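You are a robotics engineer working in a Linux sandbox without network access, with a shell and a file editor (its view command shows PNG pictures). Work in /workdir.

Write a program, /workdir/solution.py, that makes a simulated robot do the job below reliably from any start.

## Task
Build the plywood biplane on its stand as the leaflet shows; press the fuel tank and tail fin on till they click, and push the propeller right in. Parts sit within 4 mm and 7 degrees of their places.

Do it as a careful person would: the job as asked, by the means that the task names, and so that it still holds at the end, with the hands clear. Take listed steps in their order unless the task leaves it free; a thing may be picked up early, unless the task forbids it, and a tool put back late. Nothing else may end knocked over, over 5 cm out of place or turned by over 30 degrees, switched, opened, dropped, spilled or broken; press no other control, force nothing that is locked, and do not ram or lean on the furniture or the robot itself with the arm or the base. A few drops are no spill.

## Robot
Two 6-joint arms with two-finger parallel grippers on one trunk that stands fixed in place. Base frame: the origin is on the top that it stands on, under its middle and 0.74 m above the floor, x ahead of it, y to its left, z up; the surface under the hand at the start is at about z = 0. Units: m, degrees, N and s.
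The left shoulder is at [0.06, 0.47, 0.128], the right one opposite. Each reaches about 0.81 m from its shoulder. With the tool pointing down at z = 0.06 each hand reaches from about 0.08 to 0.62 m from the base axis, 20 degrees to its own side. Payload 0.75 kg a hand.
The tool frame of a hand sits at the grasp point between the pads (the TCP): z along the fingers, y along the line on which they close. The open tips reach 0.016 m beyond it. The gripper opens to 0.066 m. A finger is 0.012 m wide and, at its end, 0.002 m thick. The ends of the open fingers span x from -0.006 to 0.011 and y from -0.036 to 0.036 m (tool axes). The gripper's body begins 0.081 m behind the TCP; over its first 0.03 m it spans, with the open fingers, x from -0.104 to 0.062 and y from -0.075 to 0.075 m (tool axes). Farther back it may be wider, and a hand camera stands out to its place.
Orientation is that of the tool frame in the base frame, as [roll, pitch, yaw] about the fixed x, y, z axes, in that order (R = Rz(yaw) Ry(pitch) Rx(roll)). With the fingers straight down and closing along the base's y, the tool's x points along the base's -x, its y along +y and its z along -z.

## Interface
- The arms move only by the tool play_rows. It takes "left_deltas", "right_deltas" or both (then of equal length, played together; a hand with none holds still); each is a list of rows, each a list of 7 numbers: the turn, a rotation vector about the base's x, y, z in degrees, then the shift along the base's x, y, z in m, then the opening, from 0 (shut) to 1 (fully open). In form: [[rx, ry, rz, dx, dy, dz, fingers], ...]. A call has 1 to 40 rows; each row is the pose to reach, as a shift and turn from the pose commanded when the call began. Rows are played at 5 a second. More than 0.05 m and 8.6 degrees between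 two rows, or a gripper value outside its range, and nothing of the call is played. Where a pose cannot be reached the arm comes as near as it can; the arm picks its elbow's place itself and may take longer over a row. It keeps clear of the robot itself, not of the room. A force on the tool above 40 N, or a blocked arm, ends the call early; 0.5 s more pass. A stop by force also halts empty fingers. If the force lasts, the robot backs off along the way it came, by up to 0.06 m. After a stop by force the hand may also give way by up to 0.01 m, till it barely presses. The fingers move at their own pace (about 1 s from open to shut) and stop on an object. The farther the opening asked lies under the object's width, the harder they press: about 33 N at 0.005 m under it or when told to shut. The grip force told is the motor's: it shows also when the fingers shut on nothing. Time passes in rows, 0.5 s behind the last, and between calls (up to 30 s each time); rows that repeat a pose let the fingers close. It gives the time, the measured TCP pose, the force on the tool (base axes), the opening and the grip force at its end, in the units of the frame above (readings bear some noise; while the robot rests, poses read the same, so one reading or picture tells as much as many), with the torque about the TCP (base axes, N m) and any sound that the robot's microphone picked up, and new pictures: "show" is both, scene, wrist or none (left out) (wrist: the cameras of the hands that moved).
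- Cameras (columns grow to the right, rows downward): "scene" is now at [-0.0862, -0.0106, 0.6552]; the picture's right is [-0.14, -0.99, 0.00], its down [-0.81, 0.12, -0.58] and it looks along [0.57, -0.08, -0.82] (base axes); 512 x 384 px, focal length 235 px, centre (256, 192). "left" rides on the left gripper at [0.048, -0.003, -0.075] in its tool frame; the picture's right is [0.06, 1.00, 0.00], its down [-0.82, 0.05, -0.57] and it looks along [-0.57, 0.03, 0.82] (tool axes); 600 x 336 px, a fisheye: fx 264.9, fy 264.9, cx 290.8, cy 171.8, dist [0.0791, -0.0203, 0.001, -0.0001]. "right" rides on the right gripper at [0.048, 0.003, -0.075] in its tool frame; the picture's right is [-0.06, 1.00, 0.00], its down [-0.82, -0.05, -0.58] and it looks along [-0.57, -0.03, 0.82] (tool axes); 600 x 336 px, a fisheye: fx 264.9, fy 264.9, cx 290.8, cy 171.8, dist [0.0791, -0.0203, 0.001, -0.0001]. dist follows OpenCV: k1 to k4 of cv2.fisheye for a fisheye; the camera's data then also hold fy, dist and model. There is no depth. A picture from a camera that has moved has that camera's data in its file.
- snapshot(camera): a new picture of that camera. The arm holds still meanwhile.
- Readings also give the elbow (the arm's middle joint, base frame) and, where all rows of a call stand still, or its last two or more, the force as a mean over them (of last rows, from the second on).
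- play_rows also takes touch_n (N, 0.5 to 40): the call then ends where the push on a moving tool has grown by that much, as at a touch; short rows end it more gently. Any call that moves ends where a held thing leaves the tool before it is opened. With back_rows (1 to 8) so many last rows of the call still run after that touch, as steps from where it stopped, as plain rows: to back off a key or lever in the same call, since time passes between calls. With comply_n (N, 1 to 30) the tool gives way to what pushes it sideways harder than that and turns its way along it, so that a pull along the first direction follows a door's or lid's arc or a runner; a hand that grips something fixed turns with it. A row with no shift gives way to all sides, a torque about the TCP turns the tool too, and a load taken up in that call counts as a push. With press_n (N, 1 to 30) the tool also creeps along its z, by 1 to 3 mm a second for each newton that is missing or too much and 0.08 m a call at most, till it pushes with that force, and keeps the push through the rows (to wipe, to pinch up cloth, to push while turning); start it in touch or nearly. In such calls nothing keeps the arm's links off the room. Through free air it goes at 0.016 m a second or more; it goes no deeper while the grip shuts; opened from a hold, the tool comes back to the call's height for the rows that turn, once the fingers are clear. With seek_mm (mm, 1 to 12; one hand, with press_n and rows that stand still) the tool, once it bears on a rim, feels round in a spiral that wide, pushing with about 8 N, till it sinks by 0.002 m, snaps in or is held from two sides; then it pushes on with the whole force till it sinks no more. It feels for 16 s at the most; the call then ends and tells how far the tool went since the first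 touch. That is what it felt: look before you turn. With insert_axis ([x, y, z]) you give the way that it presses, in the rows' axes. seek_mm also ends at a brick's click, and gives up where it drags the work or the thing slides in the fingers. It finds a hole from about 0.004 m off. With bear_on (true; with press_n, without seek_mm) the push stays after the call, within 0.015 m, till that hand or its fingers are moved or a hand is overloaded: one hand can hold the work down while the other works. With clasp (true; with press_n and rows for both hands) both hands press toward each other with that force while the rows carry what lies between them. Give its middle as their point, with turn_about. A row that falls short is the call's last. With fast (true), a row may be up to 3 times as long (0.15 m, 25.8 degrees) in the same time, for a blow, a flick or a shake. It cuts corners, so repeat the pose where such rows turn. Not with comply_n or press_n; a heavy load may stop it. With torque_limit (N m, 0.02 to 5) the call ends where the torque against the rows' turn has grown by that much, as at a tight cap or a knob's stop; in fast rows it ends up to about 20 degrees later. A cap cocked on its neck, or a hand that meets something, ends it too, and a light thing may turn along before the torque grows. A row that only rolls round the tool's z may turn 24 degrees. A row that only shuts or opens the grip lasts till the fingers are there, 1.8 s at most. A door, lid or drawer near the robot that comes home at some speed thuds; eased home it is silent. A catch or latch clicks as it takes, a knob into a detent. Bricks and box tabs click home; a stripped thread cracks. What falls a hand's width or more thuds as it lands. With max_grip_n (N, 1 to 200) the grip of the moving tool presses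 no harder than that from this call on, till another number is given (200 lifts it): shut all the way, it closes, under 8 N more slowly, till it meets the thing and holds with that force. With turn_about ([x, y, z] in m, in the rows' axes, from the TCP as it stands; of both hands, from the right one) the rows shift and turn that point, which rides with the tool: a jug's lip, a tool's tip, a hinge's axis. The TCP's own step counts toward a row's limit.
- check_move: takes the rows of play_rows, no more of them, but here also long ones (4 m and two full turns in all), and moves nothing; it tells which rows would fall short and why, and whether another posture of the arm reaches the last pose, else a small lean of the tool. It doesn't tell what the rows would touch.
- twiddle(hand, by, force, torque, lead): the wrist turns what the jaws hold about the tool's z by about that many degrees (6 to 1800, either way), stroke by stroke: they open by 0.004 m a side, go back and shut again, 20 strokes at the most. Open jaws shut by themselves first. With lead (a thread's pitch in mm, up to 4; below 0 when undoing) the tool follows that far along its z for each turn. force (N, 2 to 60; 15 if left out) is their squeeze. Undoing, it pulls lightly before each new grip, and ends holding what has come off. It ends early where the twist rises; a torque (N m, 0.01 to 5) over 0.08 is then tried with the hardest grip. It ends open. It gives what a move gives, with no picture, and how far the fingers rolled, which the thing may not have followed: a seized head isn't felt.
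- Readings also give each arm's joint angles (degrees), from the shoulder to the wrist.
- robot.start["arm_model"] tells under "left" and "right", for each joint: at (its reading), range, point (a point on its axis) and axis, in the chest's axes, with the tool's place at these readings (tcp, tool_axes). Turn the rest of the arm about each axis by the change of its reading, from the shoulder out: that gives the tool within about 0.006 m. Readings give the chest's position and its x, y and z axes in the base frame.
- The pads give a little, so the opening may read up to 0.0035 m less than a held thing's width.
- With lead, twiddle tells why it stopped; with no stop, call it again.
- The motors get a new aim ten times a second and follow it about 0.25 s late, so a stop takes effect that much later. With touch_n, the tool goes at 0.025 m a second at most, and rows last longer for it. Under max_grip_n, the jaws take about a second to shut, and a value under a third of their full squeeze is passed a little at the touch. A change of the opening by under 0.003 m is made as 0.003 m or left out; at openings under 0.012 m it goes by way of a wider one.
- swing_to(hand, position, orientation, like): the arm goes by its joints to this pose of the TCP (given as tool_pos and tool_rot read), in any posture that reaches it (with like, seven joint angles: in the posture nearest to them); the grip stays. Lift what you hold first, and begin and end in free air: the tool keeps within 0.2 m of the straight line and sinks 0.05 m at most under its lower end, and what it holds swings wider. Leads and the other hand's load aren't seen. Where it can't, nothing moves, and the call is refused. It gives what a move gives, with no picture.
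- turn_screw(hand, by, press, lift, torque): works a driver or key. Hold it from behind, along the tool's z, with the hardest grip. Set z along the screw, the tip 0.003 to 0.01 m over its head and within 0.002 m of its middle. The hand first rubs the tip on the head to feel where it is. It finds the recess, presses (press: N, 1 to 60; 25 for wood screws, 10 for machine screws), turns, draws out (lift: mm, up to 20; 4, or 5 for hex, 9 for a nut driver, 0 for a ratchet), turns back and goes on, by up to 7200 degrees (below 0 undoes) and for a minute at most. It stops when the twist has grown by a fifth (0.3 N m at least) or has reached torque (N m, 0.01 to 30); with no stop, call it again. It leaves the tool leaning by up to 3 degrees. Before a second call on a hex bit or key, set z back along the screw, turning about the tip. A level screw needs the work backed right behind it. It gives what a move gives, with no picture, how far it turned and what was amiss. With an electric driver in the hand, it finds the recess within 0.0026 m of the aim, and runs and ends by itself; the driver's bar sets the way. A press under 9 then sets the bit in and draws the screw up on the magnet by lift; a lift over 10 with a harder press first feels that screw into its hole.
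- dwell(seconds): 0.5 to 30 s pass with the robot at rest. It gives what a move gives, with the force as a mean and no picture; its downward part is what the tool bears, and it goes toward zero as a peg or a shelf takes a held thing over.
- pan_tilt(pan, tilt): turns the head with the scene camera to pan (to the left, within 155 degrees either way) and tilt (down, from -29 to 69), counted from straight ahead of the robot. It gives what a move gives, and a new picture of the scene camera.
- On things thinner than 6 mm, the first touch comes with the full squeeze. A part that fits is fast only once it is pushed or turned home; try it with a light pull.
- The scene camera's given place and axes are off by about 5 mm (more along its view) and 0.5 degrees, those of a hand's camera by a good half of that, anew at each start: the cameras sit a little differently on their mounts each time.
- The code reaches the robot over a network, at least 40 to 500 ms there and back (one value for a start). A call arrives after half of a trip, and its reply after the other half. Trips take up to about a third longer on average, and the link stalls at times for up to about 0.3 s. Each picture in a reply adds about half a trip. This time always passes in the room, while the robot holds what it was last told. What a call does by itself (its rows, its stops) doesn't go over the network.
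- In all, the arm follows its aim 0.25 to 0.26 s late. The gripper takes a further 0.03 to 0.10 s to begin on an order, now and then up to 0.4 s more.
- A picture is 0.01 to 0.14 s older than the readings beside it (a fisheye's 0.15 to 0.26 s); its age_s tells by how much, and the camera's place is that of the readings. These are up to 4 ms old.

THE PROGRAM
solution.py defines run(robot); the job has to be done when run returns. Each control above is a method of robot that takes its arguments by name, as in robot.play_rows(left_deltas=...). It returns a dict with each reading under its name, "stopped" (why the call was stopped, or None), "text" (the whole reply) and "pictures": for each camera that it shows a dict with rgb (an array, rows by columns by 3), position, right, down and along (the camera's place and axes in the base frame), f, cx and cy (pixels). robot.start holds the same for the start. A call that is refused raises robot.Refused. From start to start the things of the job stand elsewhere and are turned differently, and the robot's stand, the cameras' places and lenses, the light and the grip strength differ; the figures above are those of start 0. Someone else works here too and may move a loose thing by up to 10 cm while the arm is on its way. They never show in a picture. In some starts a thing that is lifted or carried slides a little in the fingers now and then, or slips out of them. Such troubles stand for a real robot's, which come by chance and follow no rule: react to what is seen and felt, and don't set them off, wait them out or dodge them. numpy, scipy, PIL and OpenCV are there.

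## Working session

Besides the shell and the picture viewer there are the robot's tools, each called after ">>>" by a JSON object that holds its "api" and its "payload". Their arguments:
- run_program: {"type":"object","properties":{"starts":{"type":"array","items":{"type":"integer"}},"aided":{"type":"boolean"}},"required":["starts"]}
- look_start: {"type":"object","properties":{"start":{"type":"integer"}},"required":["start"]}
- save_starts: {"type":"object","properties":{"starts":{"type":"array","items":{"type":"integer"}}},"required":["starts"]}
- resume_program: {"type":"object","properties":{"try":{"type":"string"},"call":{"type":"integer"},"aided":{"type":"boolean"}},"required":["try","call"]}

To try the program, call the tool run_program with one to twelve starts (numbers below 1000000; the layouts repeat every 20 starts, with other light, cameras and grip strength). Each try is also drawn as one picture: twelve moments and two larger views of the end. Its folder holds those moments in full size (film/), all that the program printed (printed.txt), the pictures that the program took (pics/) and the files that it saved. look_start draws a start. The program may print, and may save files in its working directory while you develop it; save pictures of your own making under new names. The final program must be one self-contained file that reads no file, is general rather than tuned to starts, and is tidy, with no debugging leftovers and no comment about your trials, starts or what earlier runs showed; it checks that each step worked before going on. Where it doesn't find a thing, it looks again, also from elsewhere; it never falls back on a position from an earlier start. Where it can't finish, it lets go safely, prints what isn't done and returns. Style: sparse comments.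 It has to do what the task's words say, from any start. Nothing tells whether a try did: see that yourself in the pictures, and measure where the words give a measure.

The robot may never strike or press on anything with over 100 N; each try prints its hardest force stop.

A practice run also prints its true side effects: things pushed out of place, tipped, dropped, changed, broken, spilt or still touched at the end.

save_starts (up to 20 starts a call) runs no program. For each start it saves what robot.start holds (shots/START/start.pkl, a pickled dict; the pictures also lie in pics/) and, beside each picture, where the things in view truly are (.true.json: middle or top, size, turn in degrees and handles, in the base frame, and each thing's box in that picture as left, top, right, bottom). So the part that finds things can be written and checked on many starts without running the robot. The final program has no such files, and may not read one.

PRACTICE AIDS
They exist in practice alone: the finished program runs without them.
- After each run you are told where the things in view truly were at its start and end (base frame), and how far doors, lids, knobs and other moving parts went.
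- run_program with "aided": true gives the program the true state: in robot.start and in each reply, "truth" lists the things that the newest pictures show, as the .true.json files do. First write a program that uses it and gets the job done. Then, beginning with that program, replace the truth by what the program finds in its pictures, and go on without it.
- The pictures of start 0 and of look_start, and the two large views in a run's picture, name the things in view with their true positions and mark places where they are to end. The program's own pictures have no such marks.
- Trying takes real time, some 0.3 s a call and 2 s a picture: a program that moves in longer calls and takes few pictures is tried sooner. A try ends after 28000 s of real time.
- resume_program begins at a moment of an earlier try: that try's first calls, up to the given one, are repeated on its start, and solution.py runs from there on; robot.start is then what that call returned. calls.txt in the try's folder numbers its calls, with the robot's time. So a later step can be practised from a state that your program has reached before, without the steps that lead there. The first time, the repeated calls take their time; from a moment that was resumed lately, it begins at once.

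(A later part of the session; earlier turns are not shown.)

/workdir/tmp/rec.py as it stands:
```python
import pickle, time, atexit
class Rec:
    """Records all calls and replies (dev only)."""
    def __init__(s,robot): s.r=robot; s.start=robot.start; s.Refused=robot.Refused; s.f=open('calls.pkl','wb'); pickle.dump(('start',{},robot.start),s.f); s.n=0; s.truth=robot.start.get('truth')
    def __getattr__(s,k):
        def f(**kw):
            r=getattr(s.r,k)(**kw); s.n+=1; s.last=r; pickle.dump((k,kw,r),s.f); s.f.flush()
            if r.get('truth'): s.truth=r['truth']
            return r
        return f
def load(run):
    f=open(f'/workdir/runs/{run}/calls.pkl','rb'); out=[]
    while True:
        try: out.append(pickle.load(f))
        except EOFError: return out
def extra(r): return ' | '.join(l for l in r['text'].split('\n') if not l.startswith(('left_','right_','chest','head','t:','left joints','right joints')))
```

>>> {"api": "run_program", "payload": {"starts": [0], "aided": true}}

```text
start 0: the program ran to its end; ended at 679 s after 196 calls; force stops 0; side effects: plane legs is still touched; picture: runs/010_start0/film.png
truly, at the start (base frame, m): biplane stand middle [0.252, -0.013, 0.041], turned 118.0 degrees; undercarriage middle [0.281, -0.161, 0.036], turned 176.0 degrees; lower wing middle [0.276, 0.263, 0.028], turned -91.0 degrees; fuselage middle [0.289, -0.547, 0.035], turned -94.0 degrees; wing strut middle [0.246, -0.377, 0.036], turned -93.0 degrees; wing strut middle [0.244, -0.415, 0.036], turned -93.0 degrees; upper wing middle [0.349, 0.262, 0.028], turned -91.0 degrees; tailplane middle [0.206, 0.336, 0.028], turned -91.0 degrees; propeller middle [0.258, -0.452, 0.043], turned -3.0 degrees; fuel tank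 middle [0.135, 0.202, 0.007], turned 89.0 degrees; tail fin middle [0.203, 0.177, 0.038], turned -1.0 degrees; wing parts board middle [0.281, 0.263, 0.013], turned -91.0 degrees; biplane leaflet middle [0.534, -0.045, 0.133], turned -93.0 degrees; fuselage parts board middle [0.293, -0.363, 0.025], turned -93.0 degrees
truly, at the end (base frame, m): biplane stand middle [0.25, -0.018, 0.041], turned 117.0 degrees; undercarriage middle [0.276, -0.008, 0.056], turned 118.0 degrees; lower wing middle [0.276, 0.263, 0.028], turned -91.0 degrees; fuselage middle [0.289, -0.547, 0.035], turned -94.0 degrees; wing strut middle [0.246, -0.377, 0.036], turned -93.0 degrees; wing strut middle [0.244, -0.415, 0.036], turned -93.0 degrees; upper wing middle [0.349, 0.262, 0.028], turned -91.0 degrees; tailplane middle [0.206, 0.336, 0.028], turned -91.0 degrees; propeller middle [0.258, -0.452, 0.043], turned -3.0 degrees; fuel tank middle [0.135, 0.202, 0.007], turned 89.0 degrees; tail fin middle [0.203, 0.177, 0.038], turned -1.0 degrees; wing parts board middle [0.281, 0.263, 0.013], turned -91.0 degrees; biplane leaflet middle [0.534, -0.045, 0.133], turned -93.0 degrees; fuselage parts board middle [0.293, -0.363, 0.025], turned -93.0 degrees
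[[ 0.    1.    0.    0.  ]
 [ 0.97  0.   -0.26 -0.  ]
 [-0.26  0.   -0.97  0.07]
 [ 0.    0.    0.    1.  ]]
miss [-0.01 -0.05 -0.44  1.82 -4.15 -0.98]
width 0.0048
in hand [-0.01  0.7   0.11] [ 0.24 -0.17  0.15] 0.9104722779510818
1 2 16 [ 0.78  0.94  0.3   0.03 -0.19 -0.03] [0.72 1.02 0.75 0.13 0.18 0.12]
1.5 2 16 [ 1.25  0.97 -0.88  0.03 -0.19 -0.09] [1.12 0.09 2.08 0.1  0.1  0.11]
1 2 36 [ 0.81  0.74  0.72 -0.07 -0.22 -0.13] [0.65 1.28 0.77 0.16 0.14 0.05]
1.5 2 36 [ 0.69  0.7   0.76 -0.04 -0.16 -0.06] [0.61 0.71 0.79 0.17 0.14 0.06]
1.5 1 36 [ 0.13  0.32 -0.26 -0.02 -0.1  -0.06] [0.87 0.99 0.89 0.2  0.16 0.08]
2.5 1 36 [ 1.05  0.36 -0.69 -0.02 -0.14  0.01] [0.63 0.56 0.57 0.06 0.09 0.08]
1 3 36 [ 1.06  0.66  1.03 -0.07 -0.22 -0.05] [0.69 0.43 1.16 0.17 0.14 0.08]
1.2 [-0.18 -0.25 -2.39] [ 2.12 -2.08 -0.75 -0.03] 
1.2 [ 1.36 -1.3   5.38] [-0.79  2.   -6.59 -0.34] [ 0.05 -2.54 -6.25 -1.88  0.05 -0.11]
1.2 [ 1.77 -2.64  2.51] [-0.51 -2.39 -0.71 -0.33] 
1.2 [-0.49 -1.04  4.67] [ 0.95 -0.91 -0.74  0.04] 
1.2 [-0.04 -1.55  4.3 ] [ 0.91 -3.22 -0.45 -0.1 ] 
1.2 [ 1.09 -1.75  4.23] [ 0.7   0.92 -4.42 -0.04] [ 0.08 -1.9  -6.22 -0.7   0.12  0.13]
1.2 [ 0.32 -0.79  2.82] [ 0.02  0.87 -1.97 -0.04] [ 0.12 -0.27 -5.24  0.6  -0.13  0.08]
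0 [ 2.42 -0.69  2.2 ] [ 1.91 -0.73 -0.04 -0.11] 
0 [ 0.23 -0.82  5.18] [ 0.48 -0.99 -1.13  0.06] 
0 [ 1.39 -1.11  4.02] [ 1.28 -1.99  1.73  0.07] 
0 [ 1.59 -0.72  5.62] [ 1.06 -0.79 -0.64  0.17] 
0 [1.49 0.39 2.77] [ 1.31 -0.05  1.05  0.43] 
0 [-0.51 -0.93  4.23] [-0.07 -0.94  0.44  0.22] 
0 [ 0.42 -0.32  4.61] [ 1.9  -2.    1.39  0.05] 
2 [-0.86  1.75  2.14] [ 3.76 -2.24  1.58  0.25] 
2 [ 0.67 -2.05  3.58] [ 0.13  1.22 -2.88 -0.08] [-0.09 -0.43 -3.82 -0.68  0.12 -0.03]
2 [ 3.1  -1.27  3.21] [ 0.29 -1.49 -0.96  0.07] 
2 [1.42 2.19 5.11] [-0.96  0.34 -0.93  0.15] 
2 [ 0.65 -0.33  3.86] [-0.32  1.62 -1.05  0.06] 
2 [ 0.9  -1.69  4.06] [ 0.7   0.31 -0.99 -0.16] 
2 [ 1.66 -2.73  4.19] [-1.55 -0.49 -1.1   0.18]
```

```bash
cd /workdir && ls -la . src tmp runs && wc -l src/*.py solution.py
```

```text
.:
total 44
drwxr-xr-x  9 agent agent 4096 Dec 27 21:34 .
drwxr-xr-x 22 root  root  4096 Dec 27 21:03 ..
drwxr-xr-x  3 agent agent 4096 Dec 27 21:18 lib
drwxr-xr-x  2 agent agent 4096 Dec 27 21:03 pics
drwxr-xr-x 12 agent agent 4096 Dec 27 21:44 runs
drwxr-xr-x 22 agent agent 4096 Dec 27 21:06 shots
-rw-r--r--  1 agent agent 2956 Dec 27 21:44 solution.py
drwxr-xr-x  3 agent agent 4096 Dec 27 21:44 src
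drwxr-xr-x  3 agent agent 4096 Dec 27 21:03 start0
drwxr-xr-x  3 agent agent 4096 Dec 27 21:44 tmp

runs:
total 48
drwxr-xr-x 12 agent agent 4096 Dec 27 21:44 .
drwxr-xr-x  9 agent agent 4096 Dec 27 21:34 ..
drwxr-xr-x  3 agent agent 4096 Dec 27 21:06 002_start1
drwxr-xr-x  4 agent agent 4096 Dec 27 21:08 003_start0
drwxr-xr-x  4 agent agent 4096 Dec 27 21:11 004_start0
drwxr-xr-x  4 agent agent 4096 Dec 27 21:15 005_start0
drwxr-xr-x  4 agent agent 4096 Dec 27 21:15 005_start7
drwxr-xr-x  4 agent agent 4096 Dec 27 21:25 006_start0
drwxr-xr-x  4 agent agent 4096 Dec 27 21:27 007_start0
drwxr-xr-x  4 agent agent 4096 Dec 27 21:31 008_start0
drwxr-xr-x  4 agent agent 4096 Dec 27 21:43 009_start0
drwxr-xr-x  4 agent agent 4096 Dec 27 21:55 010_start0

src:
total 72
drwxr-xr-x 3 agent agent  4096 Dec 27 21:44 .
drwxr-xr-x 9 agent agent  4096 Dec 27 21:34 ..
drwxr-xr-x 2 agent agent  4096 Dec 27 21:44 __pycache__
-rw-r--r-- 1 agent agent  3863 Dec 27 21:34 a_kin.py
-rw-r--r-- 1 agent agent  8461 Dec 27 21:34 b_geo.py
-rw-r--r-- 1 agent agent  4994 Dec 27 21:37 c_parts.py
-rw-r--r-- 1 agent agent 16112 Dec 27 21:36 d_world.py
-rw-r--r-- 1 agent agent  2224 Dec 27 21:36 e_arm.py
-rw-r--r-- 1 agent agent  8805 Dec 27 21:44 f_rig.py
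-rw-r--r-- 1 agent agent  3306 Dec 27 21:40 g_plan.py

tmp:
total 276948
drwxr-xr-x 3 agent agent      4096 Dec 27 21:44 .
drwxr-xr-x 9 agent agent      4096 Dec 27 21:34 ..
-rw-r--r-- 1 agent agent      4296 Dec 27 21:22 P.json
-rw-r--r-- 1 agent agent      4296 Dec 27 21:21 P1.json
drwxr-xr-x 2 agent agent      4096 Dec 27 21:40 __pycache__
-rw-r--r-- 1 agent agent   2409217 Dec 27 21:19 a.png
-rw-r--r-- 1 agent agent   3130820 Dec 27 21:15 b.png
-rw-r--r-- 1 agent agent   2467728 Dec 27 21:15 b1.png
-rw-r--r-- 1 agent agent    663130 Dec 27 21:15 b2.png
-rw-r--r-- 1 agent agent      6502 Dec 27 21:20 ba.py
-rw-r--r-- 1 agent agent 261907898 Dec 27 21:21 ba1.pkl
-rw-r--r-- 1 agent agent      4232 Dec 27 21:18 boot.py
-rw-r--r-- 1 agent agent     17841 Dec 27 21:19 cams.pkl
-rw-r--r-- 1 agent agent      2179 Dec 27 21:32 col.py
-rw-r--r-- 1 agent agent      1576 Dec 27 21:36 dev.py
-rw-r--r-- 1 agent agent      1763 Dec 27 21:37 f2.py
-rw-r--r-- 1 agent agent       523 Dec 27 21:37 f3.py
-rw-r--r-- 1 agent agent      1545 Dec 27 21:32 ft.py
-rw-r--r-- 1 agent agent       709 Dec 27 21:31 fv.py
-rw-r--r-- 1 agent agent      1686 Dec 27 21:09 k.py
-rw-r--r-- 1 agent agent       685 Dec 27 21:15 lv.py
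-rw-r--r-- 1 agent agent   2963425 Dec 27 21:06 m0.png
-rw-r--r-- 1 agent agent   2915782 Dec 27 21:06 m1.png
-rw-r--r-- 1 agent agent   2948486 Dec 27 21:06 m2.png
-rw-r--r-- 1 agent agent    971380 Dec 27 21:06 m3.png
-rw-r--r-- 1 agent agent       715 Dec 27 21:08 mm.py
-rw-r--r-- 1 agent agent      5158 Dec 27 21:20 models.py
-rw-r--r-- 1 agent agent       877 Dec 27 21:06 mont.py
-rw-r--r-- 1 agent agent   1868708 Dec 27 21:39 o.png
-rw-r--r-- 1 agent agent   1169126 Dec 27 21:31 o2.png
-rw-r--r-- 1 agent agent       582 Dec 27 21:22 ov.py
-rw-r--r-- 1 agent agent      1026 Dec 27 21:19 r1.py
-rw-r--r-- 1 agent agent      1585 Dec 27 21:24 reach.py
-rw-r--r-- 1 agent agent       834 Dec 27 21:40 rec.py
-rw-r--r-- 1 agent agent      1400 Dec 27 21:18 rectify.py
-rw-r--r-- 1 agent agent       637 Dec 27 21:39 s1.py
-rw-r--r-- 1 agent agent       995 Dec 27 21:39 s2.py
-rw-r--r-- 1 agent agent       834 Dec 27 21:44 s3.py
-rw-r--r-- 1 agent agent      1283 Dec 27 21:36 t1.py
  132 src/a_kin.py
  160 src/b_geo.py
   78 src/c_parts.py
  314 src/d_world.py
   49 src/e_arm.py
  179 src/f_rig.py
   58 src/g_plan.py
   43 solution.py
 1013 total
```

```bash
cd /workdir && cat src/a_kin.py src/b_geo.py src/c_parts.py
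```

```text
"""Builds the plywood biplane on its stand.

The edges of known shapes are fitted to the pictures; one filter holds the poses of all things and the
errors of the arms. Grips, hand-overs and paths are planned on that model.
"""
import cv2
import numpy as np
from scipy.spatial import ConvexHull
from scipy.spatial.transform import Rotation

MM, DEG = 1e-3, np.pi / 180
X, Y, Z = np.eye(3)
norm = np.linalg.norm


class Trouble(Exception):
    pass


# ---------------------------------------------------------------- poses and arm kinematics

def rx(a):
    c, s = np.cos(a), np.sin(a)
    return np.array([[1, 0, 0], [0, c, -s], [0, s, c]])


def ry(a):
    c, s = np.cos(a), np.sin(a)
    return np.array([[c, 0, s], [0, 1, 0], [-s, 0, c]])


def rz(a):
    c, s = np.cos(a), np.sin(a)
    return np.array([[c, -s, 0], [s, c, 0], [0, 0, 1]])


def turn(w):
    return Rotation.from_rotvec(w).as_matrix()


def rotvec(R):
    return Rotation.from_matrix(R).as_rotvec()


def skew(v):
    return np.array([[0, -v[2], v[1]], [v[2], 0, -v[0]], [-v[1], v[0], 0]])


def unit(v):
    return v / (norm(v) + 1e-12)


def pose(R=None, p=(0, 0, 0)):
    T = np.eye(4)
    T[:3, 3] = p
    if R is not None:
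        T[:3, :3] = R
    return T


def inv(T):
    return pose(T[:3, :3].T, -T[:3, 3] @ T[:3, :3])


def apply(T, p):
    return p @ T[:3, :3].T + T[:3, 3]


def shifted(T, d):
    return pose(T[:3, :3], T[:3, 3] + d)


def nudged(T, x):
    return pose(turn(x[3:]) @ T[:3, :3], T[:3, 3] + x[:3])


def between(A, B):
    """The shift and turn that lead from A to B."""
    return np.r_[B[:3, 3] - A[:3, 3], rotvec(B[:3, :3] @ A[:3, :3].T)]


def about(p):
    """Takes a small shift and turn about p to the same motion about the origin."""
    A = np.eye(6)
    A[:3, 3:] = skew(p)
    return A


def spread(shift, angle):
    """A covariance from standard deviations in mm and degrees."""
    return np.diag(np.r_[np.ones(3) * shift * MM, np.ones(3) * angle * DEG] ** 2)


SHOULDER = {'left': np.array([.06, .47, .128]), 'right': np.array([.06, -.47, .128])}
UPPER_ARM, FOREARM, WRIST_TO_TCP = np.array([.05955, 0, .3]), .3, .1998
LOWEST, HIGHEST = np.array([-130, -75, 21, -165, 10, -165]) * DEG, np.array([130, 66, 160, 165, 120, 165]) * DEG
DOWN = np.diag([-1., 1, -1])


def chain(side, q):
    """The tool's pose, and a point on each joint's axis with its direction."""
    s = SHOULDER[side]
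    R0 = rz(q[0])
    elbow = s + R0 @ ry(q[1]) @ UPPER_ARM
    R2 = R0 @ ry(q[1] + q[2])
    wrist = elbow + R2[:, 2] * FOREARM
    R4 = R2 @ rz(q[3]) @ ry(q[4])
    T = pose(R4 @ rz(q[5]), wrist + R4[:, 2] * WRIST_TO_TCP)
    return T, np.array([s, s, elbow, wrist, wrist, wrist]), np.array([Z, R0[:, 1], R0[:, 1], R2[:, 2], R4[:, 1], R4[:, 2]])


def fk(side, q):
    return chain(side, q)[0]


def ik(side, T):
    """Joint angles for a pose; beyond its reach the arm is stretched."""
    d = T[:3, 3] - T[:3, 2] * WRIST_TO_TCP - SHOULDER[side]
    upper, offset = norm(UPPER_ARM), np.arctan2(UPPER_ARM[0], UPPER_ARM[2])
    bend = np.arccos(min(max((d @ d - upper ** 2 - FOREARM ** 2) / (2 * upper * FOREARM), -1), 1))
    q0 = np.arctan2(d[1], d[0])
    q1 = np.arctan2(np.hypot(d[0], d[1]), d[2]) - np.arctan2(FOREARM * np.sin(bend), upper + FOREARM * np.cos(bend)) - offset
    M = (rz(q0) @ ry(q1 + bend + offset)).T @ T[:3, :3]
    return np.array([q0, q1, bend + offset, np.arctan2(M[1, 2], M[0, 2]),
                     np.arctan2(np.hypot(M[0, 2], M[1, 2]), M[2, 2]), np.arctan2(M[2, 1], -M[2, 0])])


def gravity_torques(side, q):
    T, points, axes = chain(side, q)
    masses = [(1, .9, points[1] * .25 + points[2] * .75), (2, .7, points[2] * .4 + points[3] * .6),
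              (5, .8, points[3] + T[:3, 2] * .09 - T[:3, 0] * .01)]
    return sum((np.cross(c - points, -9.81 * m * Z) * axes).sum(1) * (np.arange(6) <= j) for j, m, c in masses)
from a_kin import *
# ---------------------------------------------------------------- shapes

# name: colour when lit from above beside the mat's, and the range of its shades
COLOURS = {'mat': ((109, 135, 112), .45, 1.35), 'edge': ((128, 86, 56), .3, 1.6), 'ply': ((208, 182, 138), .33, 1.5),
           'grey': ((165, 157, 150), .5, 1.45), 'green': ((112, 175, 104), .35, 1.4), 'yellow': ((212, 159, 48), .55, 1.5),
           'red': ((159, 53, 42), .4, 1.5), 'white': ((232, 224, 212), .42, 1.5), 'blue': ((74, 118, 172), .25, 1.5),
           'dark': ((66, 61, 58), .15, 1.6), 'brass': ((150, 112, 45), .3, 1.8)}
MATERIALS = list(COLOURS)
MAT, DARK = MATERIALS.index('mat'), MATERIALS.index('dark')


class Prism:
    """An outline with holes (in mm), drawn out along an axis. Quiet ones only hide and block."""

    def __init__(self, axis, lo, hi, rings, cap, side='edge', quiet=False):
        self.order = {'x': [1, 2, 0], 'y': [0, 2, 1], 'z': [0, 1, 2]}[axis]
        self.back, self.quiet, self.rings = np.argsort(self.order), quiet, []
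        for k, ring in enumerate(rings):
            p = np.array(ring, float) * MM
            area = np.sum(p[:, 0] * np.roll(p[:, 1], -1) - p[:, 1] * np.roll(p[:, 0], -1))
            self.rings.append(p if (area > 0) == (k == 0) else p[::-1])
        self.a = np.vstack(self.rings)
        self.e = np.vstack([np.roll(p, -1, 0) - p for p in self.rings])
        self.n = np.c_[self.e[:, ::-1] * [1, -1] / norm(self.e, axis=1)[:, None], np.zeros(len(self.e))]
        self.span = np.array([[*self.a.min(0), lo * MM], [*self.a.max(0), hi * MM]])
        self.box = self.span[:, self.back]
        self.normals = np.vstack([self.n, -Z, Z])[:, self.back]
        self.materials = np.array([MATERIALS.index(m) for m in [side] * len(self.n) + [cap] * 2])

    def inside(self, p):
        y = p[:, 1:2] - self.a[:, 1]
        crossed = (y >= 0) != (y >= self.e[:, 1])
        return (crossed & (p[:, :1] < self.a[:, 0] + y * self.e[:, 0] / (self.e[:, 1] + 1e-15))).sum(1) % 2 == 1

    def hit(self, o, d):
        """Distance and face for rays from o along d."""
        o, d = o[self.order], d[:, self.order] + 1e-12
        near, far = np.sort((self.span[:, 2:] - o[2]) / d[:, 2], axis=0)
        w = self.a - o[:2]
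        facing = d[:, :1] * self.e[:, 1] - d[:, 1:2] * self.e[:, 0] + 1e-18
        t = (w[:, 0] * self.e[:, 1] - w[:, 1] * self.e[:, 0]) / facing
        u = (w[:, 0] * d[:, 1:2] - w[:, 1] * d[:, :1]) / facing
        t[(facing > 0) | (u < 0) | (u > 1) | (t < np.maximum(near, 0)[:, None]) | (t > far[:, None])] = np.inf
        cap = (near > 0) & self.inside(o[:2] + d[:, :2] * near[:, None])
        return np.where(cap, near, t.min(1)), np.where(cap, len(self.n) + (d[:, 2] < 0), t.argmin(1))

    def distance(self, p):
        p = p[:, self.order]
        w = p[:, None, :2] - self.a
        u = np.clip((w * self.e).sum(2) / (self.e ** 2).sum(1), 0, 1)
        flat = np.sqrt(((w - u[..., None] * self.e) ** 2).sum(2).min(1)) * np.where(self.inside(p), -1, 1)
        along = np.maximum(self.span[0, 2] - p[:, 2], p[:, 2] - self.span[1, 2])
        return np.hypot(np.maximum(flat, 0), np.maximum(along, 0)) + np.minimum(np.maximum(flat, along), 0)

    def edges(self):
        """Rows of start, end and the normals of the two faces that meet there."""
        rows, k, (lo, hi) = [], 0, self.span[:, 2]
        for ring in self.rings:
            n = self.n[k:k + len(ring)]
            k += len(ring)
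            for i, (p, q) in enumerate(zip(ring, np.roll(ring, -1, 0))):
                rows += [[[*p, lo], [*q, lo], n[i], -Z], [[*p, hi], [*q, hi], n[i], Z], [[*p, lo], [*p, hi], n[i], n[i - 1]]]
        return np.array(rows)[:, :, self.back]


class Hull:
    """The convex body round some points (in mm)."""

    def __init__(self, points, material, quiet=True):
        self.hull, self.quiet = ConvexHull(np.array(points, float) * MM), quiet
        planes = np.unique(self.hull.equations.round(7), axis=0)
        self.normals, self.offsets = planes[:, :3], planes[:, 3]
        self.materials = np.full(len(planes), MATERIALS.index(material))
        self.box = np.array([self.hull.min_bound, self.hull.max_bound])

    def hit(self, o, d):
        facing = d @ self.normals.T + 1e-15
        t = -(self.normals @ o + self.offsets) / facing
        enter, leave = np.where(facing < 0, t, -np.inf), np.where(facing > 0, t, np.inf).min(1)
        near = enter.max(1)
        return np.where((near > 0) & (near < leave), near, np.inf), enter.argmax(1)

    def distance(self, p):
        return (p @ self.normals.T + self.offsets).max(1)

    def edges(self):
        h, n = self.hull, self.hull.equations[:, :3]
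        return np.array([[*h.points[np.delete(h.simplices[i], k)], n[i], n[j]]
                         for i, row in enumerate(h.neighbors) for k, j in enumerate(row) if i < j and n[i] @ n[j] < .9999])


def along_edges(lines, step):
    length = norm(lines[:, 1] - lines[:, 0], axis=1)
    count = np.maximum(np.round(length / step), 1).astype(int)
    which = np.repeat(np.arange(len(count)), count)
    u = np.concatenate([(np.arange(c) + .5) / c for c in count])[:, None]
    return which, lines[which, 0] * (1 - u) + lines[which, 1] * u, (length / count)[which]


class Shape:
    def __init__(self, *pieces, step=4 * MM):
        self.pieces = pieces
        self.boxes = np.array([p.box for p in pieces])
        self.lo, self.hi = self.boxes[:, 0].min(0), self.boxes[:, 1].max(0)
        self.mid, self.radius = (self.lo + self.hi) / 2, norm(self.hi - self.lo) / 2
        lines = np.vstack([p.edges() for p in pieces])
        self.corners = np.unique(lines[:, :2].reshape(-1, 3), axis=0)
        self.skin = np.vstack([self.corners, along_edges(lines[norm(lines[:, 1] - lines[:, 0], axis=1) > step * 1.2], step)[1]])
        shown = np.concatenate([np.full(len(p.edges()), not p.quiet) for p in pieces])
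        self.lines = lines[shown] if shown.any() else lines[:1]
        self.line, self.p, self.gap = along_edges(self.lines, 1.2 * MM)
        a, b, self.n1, self.n2 = self.lines[self.line].transpose(1, 0, 2)
        self.t = (b - a) / norm(b - a, axis=1)[:, None]
        self.crease = (self.n1 * self.n2).sum(1) < .75

    def nearest(self, p, limit):
        """The least distance of the points, if it is under the limit."""
        p = p[((p > self.lo - limit) & (p < self.hi + limit)).all(1)]
        for piece in self.pieces if len(p) else ():
            near = p[((p > piece.box[0] - max(limit, 0)) & (p < piece.box[1] + max(limit, 0))).all(1)]
            if len(near):
                limit = min(limit, piece.distance(near).min())
        return limit


def gap(first, second, limit):
    """The least distance between two lists of (shape, pose), if it is under the limit."""
    for a, A in first:
        centre = apply(A, a.mid)
        for b, B in second:
            local = (centre - B[:3, 3]) @ B[:3, :3]
            if norm(np.maximum(np.maximum(b.lo - local, local - b.hi), 0)) < a.radius + limit:
                M = inv(B) @ A
                limit = a.nearest(apply(inv(M), b.skin), b.nearest(apply(M, a.skin), limit))
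    return limit


def cast(bodies, o, d):
    """First hits of rays on (shape, pose) pairs or the table: distance, body, face, material, normal."""
    t = np.where(d[:, 2] < -1e-3, -o[2] / np.minimum(d[:, 2], -1e-3), 9.)
    body, face, material = np.full(len(d), -1), np.zeros(len(d), int), np.full(len(d), MAT)
    normal = np.tile(Z, (len(d), 1))
    for i, (shape, T) in enumerate(bodies):
        c = apply(T, shape.mid) - o
        some = np.flatnonzero(c @ c - np.maximum(d @ c, 0) ** 2 < shape.radius ** 2)
        if not len(some):
            continue
        start, way = (o - T[:3, 3]) @ T[:3, :3], d[some] @ T[:3, :3]
        over = np.ascontiguousarray(1 / (way.T + 1e-12))
        for j, piece in enumerate(shape.pieces):
            t0, t1 = (piece.box - start)[..., None] * over
            k = np.flatnonzero(np.maximum(np.minimum(t0, t1).max(0), 0) < np.minimum(np.maximum(t0, t1).min(0), t[some]) + 1e-9)
            if len(k):
                far, f = piece.hit(start, way[k])
                first = far < t[some[k]]
                k, f = some[k[first]], f[first]
                t[k], body[k], face[k] = far[first], i, (i + 1) * 10000 + j * 100 + f
                material[k], normal[k] = piece.materials[f], piece.normals[f] @ T[:3, :3].T
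    return t, body, face, material, normal
from b_geo import *
# ---------------------------------------------------------------- the kit (mm; x along the span, y to the tail, z up)

def rect(w, h, x=0, y=0):
    return [(x - w / 2, y - h / 2), (x + w / 2, y - h / 2), (x + w / 2, y + h / 2), (x - w / 2, y + h / 2)]


def rounded(w, h, r, y=0, steps=3):
    return [(sx * (w / 2 - r) + r * np.cos(a), y + sy * (h / 2 - r) + r * np.sin(a))
            for k, (sx, sy) in enumerate([(1, 1), (-1, 1), (-1, -1), (1, -1)]) for a in (k + np.arange(steps + 1) / steps) * np.pi / 2]


def disc(r, steps, y):
    return [(r * np.cos(a), y + r * np.sin(a)) for a in np.arange(steps) * 2 * np.pi / steps]


def mirrored(half):
    return half + [(-x, y) for x, y in half[::-1] if x]


def tab(a, b, top):
    return [(a, top - 1.25), (a + 1.25, top), (b - 1.25, top), (b, top - 1.25)]


def block(x, y, z, material='dark'):
    return Hull([(a, b, c) for a in x for b in y for c in z], material)


def wing(span, chord, corner, colour):
    slots = [rect(SLOT, 20), rect(SLOT, 26, 78), rect(SLOT, 26, -78)]
    return Shape(Prism('z', 0, 6, [rounded(span, chord, corner), *slots], colour))


def finger(sign):
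    blade = [(x, sign * y, z) for x, y, z in [(-.9, 0, 16), (8.9, 0, 16), (8.9, 2, 16), (-.9, 2, 16),
                                              (-19.6, 5.2, -37), (20.8, 5.2, -37), (20.8, 20.4, -37), (-19.6, 20.4, -37)]]
    knuckle = [(x, sign * y, z) for x, z in [(-19, -37), (22, -37), (29, -43), (30, -52), (25, -60), (22, -82), (-22, -82), (-26, -58)] for y in (5.5, 24)]
    shape = Shape(Hull(blade, 'dark', quiet=False), Hull(knuckle, 'dark'))
    shape.crease[:] = False
    return shape


SLOT = 6.1
BLADE = [(0, 0), (5, 1.35), (8.3, 4), (22, 2), (38, 5), (42, 10), (38, 15), (22, 18), (8.3, 16), (5, 18.65), (0, 20)]
SHAPES = {
    'stand': Shape(Prism('z', 1.8, 20, [rounded(124, 184, 14), rect(24.2, SLOT, 0, -26)], 'green'),
                   Prism('x', -6, 6, [[(60, 20), (82, 20), (77, 82), (65, 82)]], 'green')),
    'wing board': Shape(Prism('z', 0, 16, [rounded(260, 200, 6)], 'grey')),
    'fuselage board': Shape(Prism('z', 0, 16, [rounded(250, 190, 6)], 'grey'),
                            Prism('x', 76, 90, [[(-40, 16), (-20, 16), (-20, 50), (-26, 50), (-26, 40), (-34, 40), (-34, 50), (-40, 50)]], 'ply', quiet=True),
                            block((93, 105), (-36, -24), (16, 33), 'ply'), block((-54, -34), (49, 55), (16, 29), 'ply'),
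                            block((45, 61), (44, 60), (16, 33), 'ply')),
    'leaflet': Shape(Prism('x', -210, 210, [[(-96, 0), (96, 0), (70, 265), (60, 265)]], 'white', 'white'), step=15 * MM),
    'undercarriage': Shape(
        Prism('y', -3, 3, [mirrored([(12, 0), (12, 12), (17, 12), (17, 23), (38, 23), (38, 33), (13.4, 46)]), [(-15.4, 31), (15.4, 31), (0, 40.3)]], 'ply'),
        Prism('z', 46, 52, [rounded(30, 36, 3.2, steps=2)], 'ply'),
        Prism('x', -3, 3, [[(-10, 52), *tab(-10, 10, 71), (10, 52)]], 'ply'),
        *[Prism('x', x, x + 6, [disc(15, 20, 28)], 'dark', 'dark') for x in (38, -44)],
        *[Prism('x', x, x + 2, [disc(5, 8, 28)], 'red', quiet=True) for x in (44, -46)]),
    'lower wing': wing(204, 42, 17, 'yellow'),
    'upper wing': wing(240, 48, 20.5, 'red'),
    'fuselage': Shape(
        Prism('x', -9.25, 9.25, [[(-83.5, 28.7), (-72.8, 34.7), (-2.9, 34.7), (1.1, 25.7), (17.1, 25.7), (21.1, 32.7), (49.2, 25.7), (83.2, 25.7),
                                  (83.2, 16), (58, 16), (1.5, 0), (-61.5, 0), (-74.8, 2), (-83.5, 9.8)]], 'red'),
        Prism('x', -3, 3, [[(-50.5, 34.7), (-45, 51.9), (-38.9, 51.9), *tab(-38.9, -18.9, 70), (-18.9, 51.9), (-12.8, 51.9), (-7.2, 34.7)]], 'ply'),
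        Prism('x', -3, 3, [[(60.1, 25.7), *tab(60.1, 76.1, 43.7), (76.1, 25.7)]], 'ply')),
    'strut': Shape(Prism('x', -3, 3, [mirrored([(11.8, 0), (13, 1.2), (13, 6), (18, 6), (18, 16.5), (6, 32), (18, 47.5), (18, 58), (13, 58), (13, 62.8), (11.8, 64)]),
                                      [(-10, 51.8), (10, 51.8), (0, 37)], [(-10, 12.2), (10, 12.2), (0, 27)]], 'ply')),
    'tailplane': Shape(Prism('z', 0, 6, [mirrored([(9.2, -17), (40, -1), (44, 7), (40, 17)]), rect(SLOT, 16)], 'yellow')),
    'tank': Shape(Prism('z', 0, 12.8, [rounded(20, 36, 6.5), rect(SLOT, 20)], 'blue', 'blue')),
    'fin': Shape(Prism('z', 0, 12.9, [rounded(16, 28, 3, -1.2, 2), rect(SLOT, 16, 0, -1.2)], 'white', 'white'),
                 Prism('x', -3, 3, [[(-13.9, 12.9), (1.9, 41), (10.9, 42.8), (15.8, 35.8), (12.7, 12.9)]], 'white', 'white')),
    'propeller': Shape(Prism('y', -11.5, -5.5, [mirrored(BLADE)], 'edge'), Prism('y', -5.5, 17, [disc(3, 12, 10)], 'brass', 'brass'),
                       Hull([(x, y, z) for r, y in ((8, -11.5), (7, -14), (3, -17.5)) for x, z in disc(r, 10, 10)], 'red')),
}
FINGERS = finger(1), finger(-1)
PALM = Shape(block((-26, 26), (-76, 76), (-112, -81)), block((-30, 30), (-30, 30), (-200, -112)),
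             block((-105, -26), (-26, 26), (-135, -72)), block((26, 63), (-14, 14), (-95, -76)), step=8 * MM)
```

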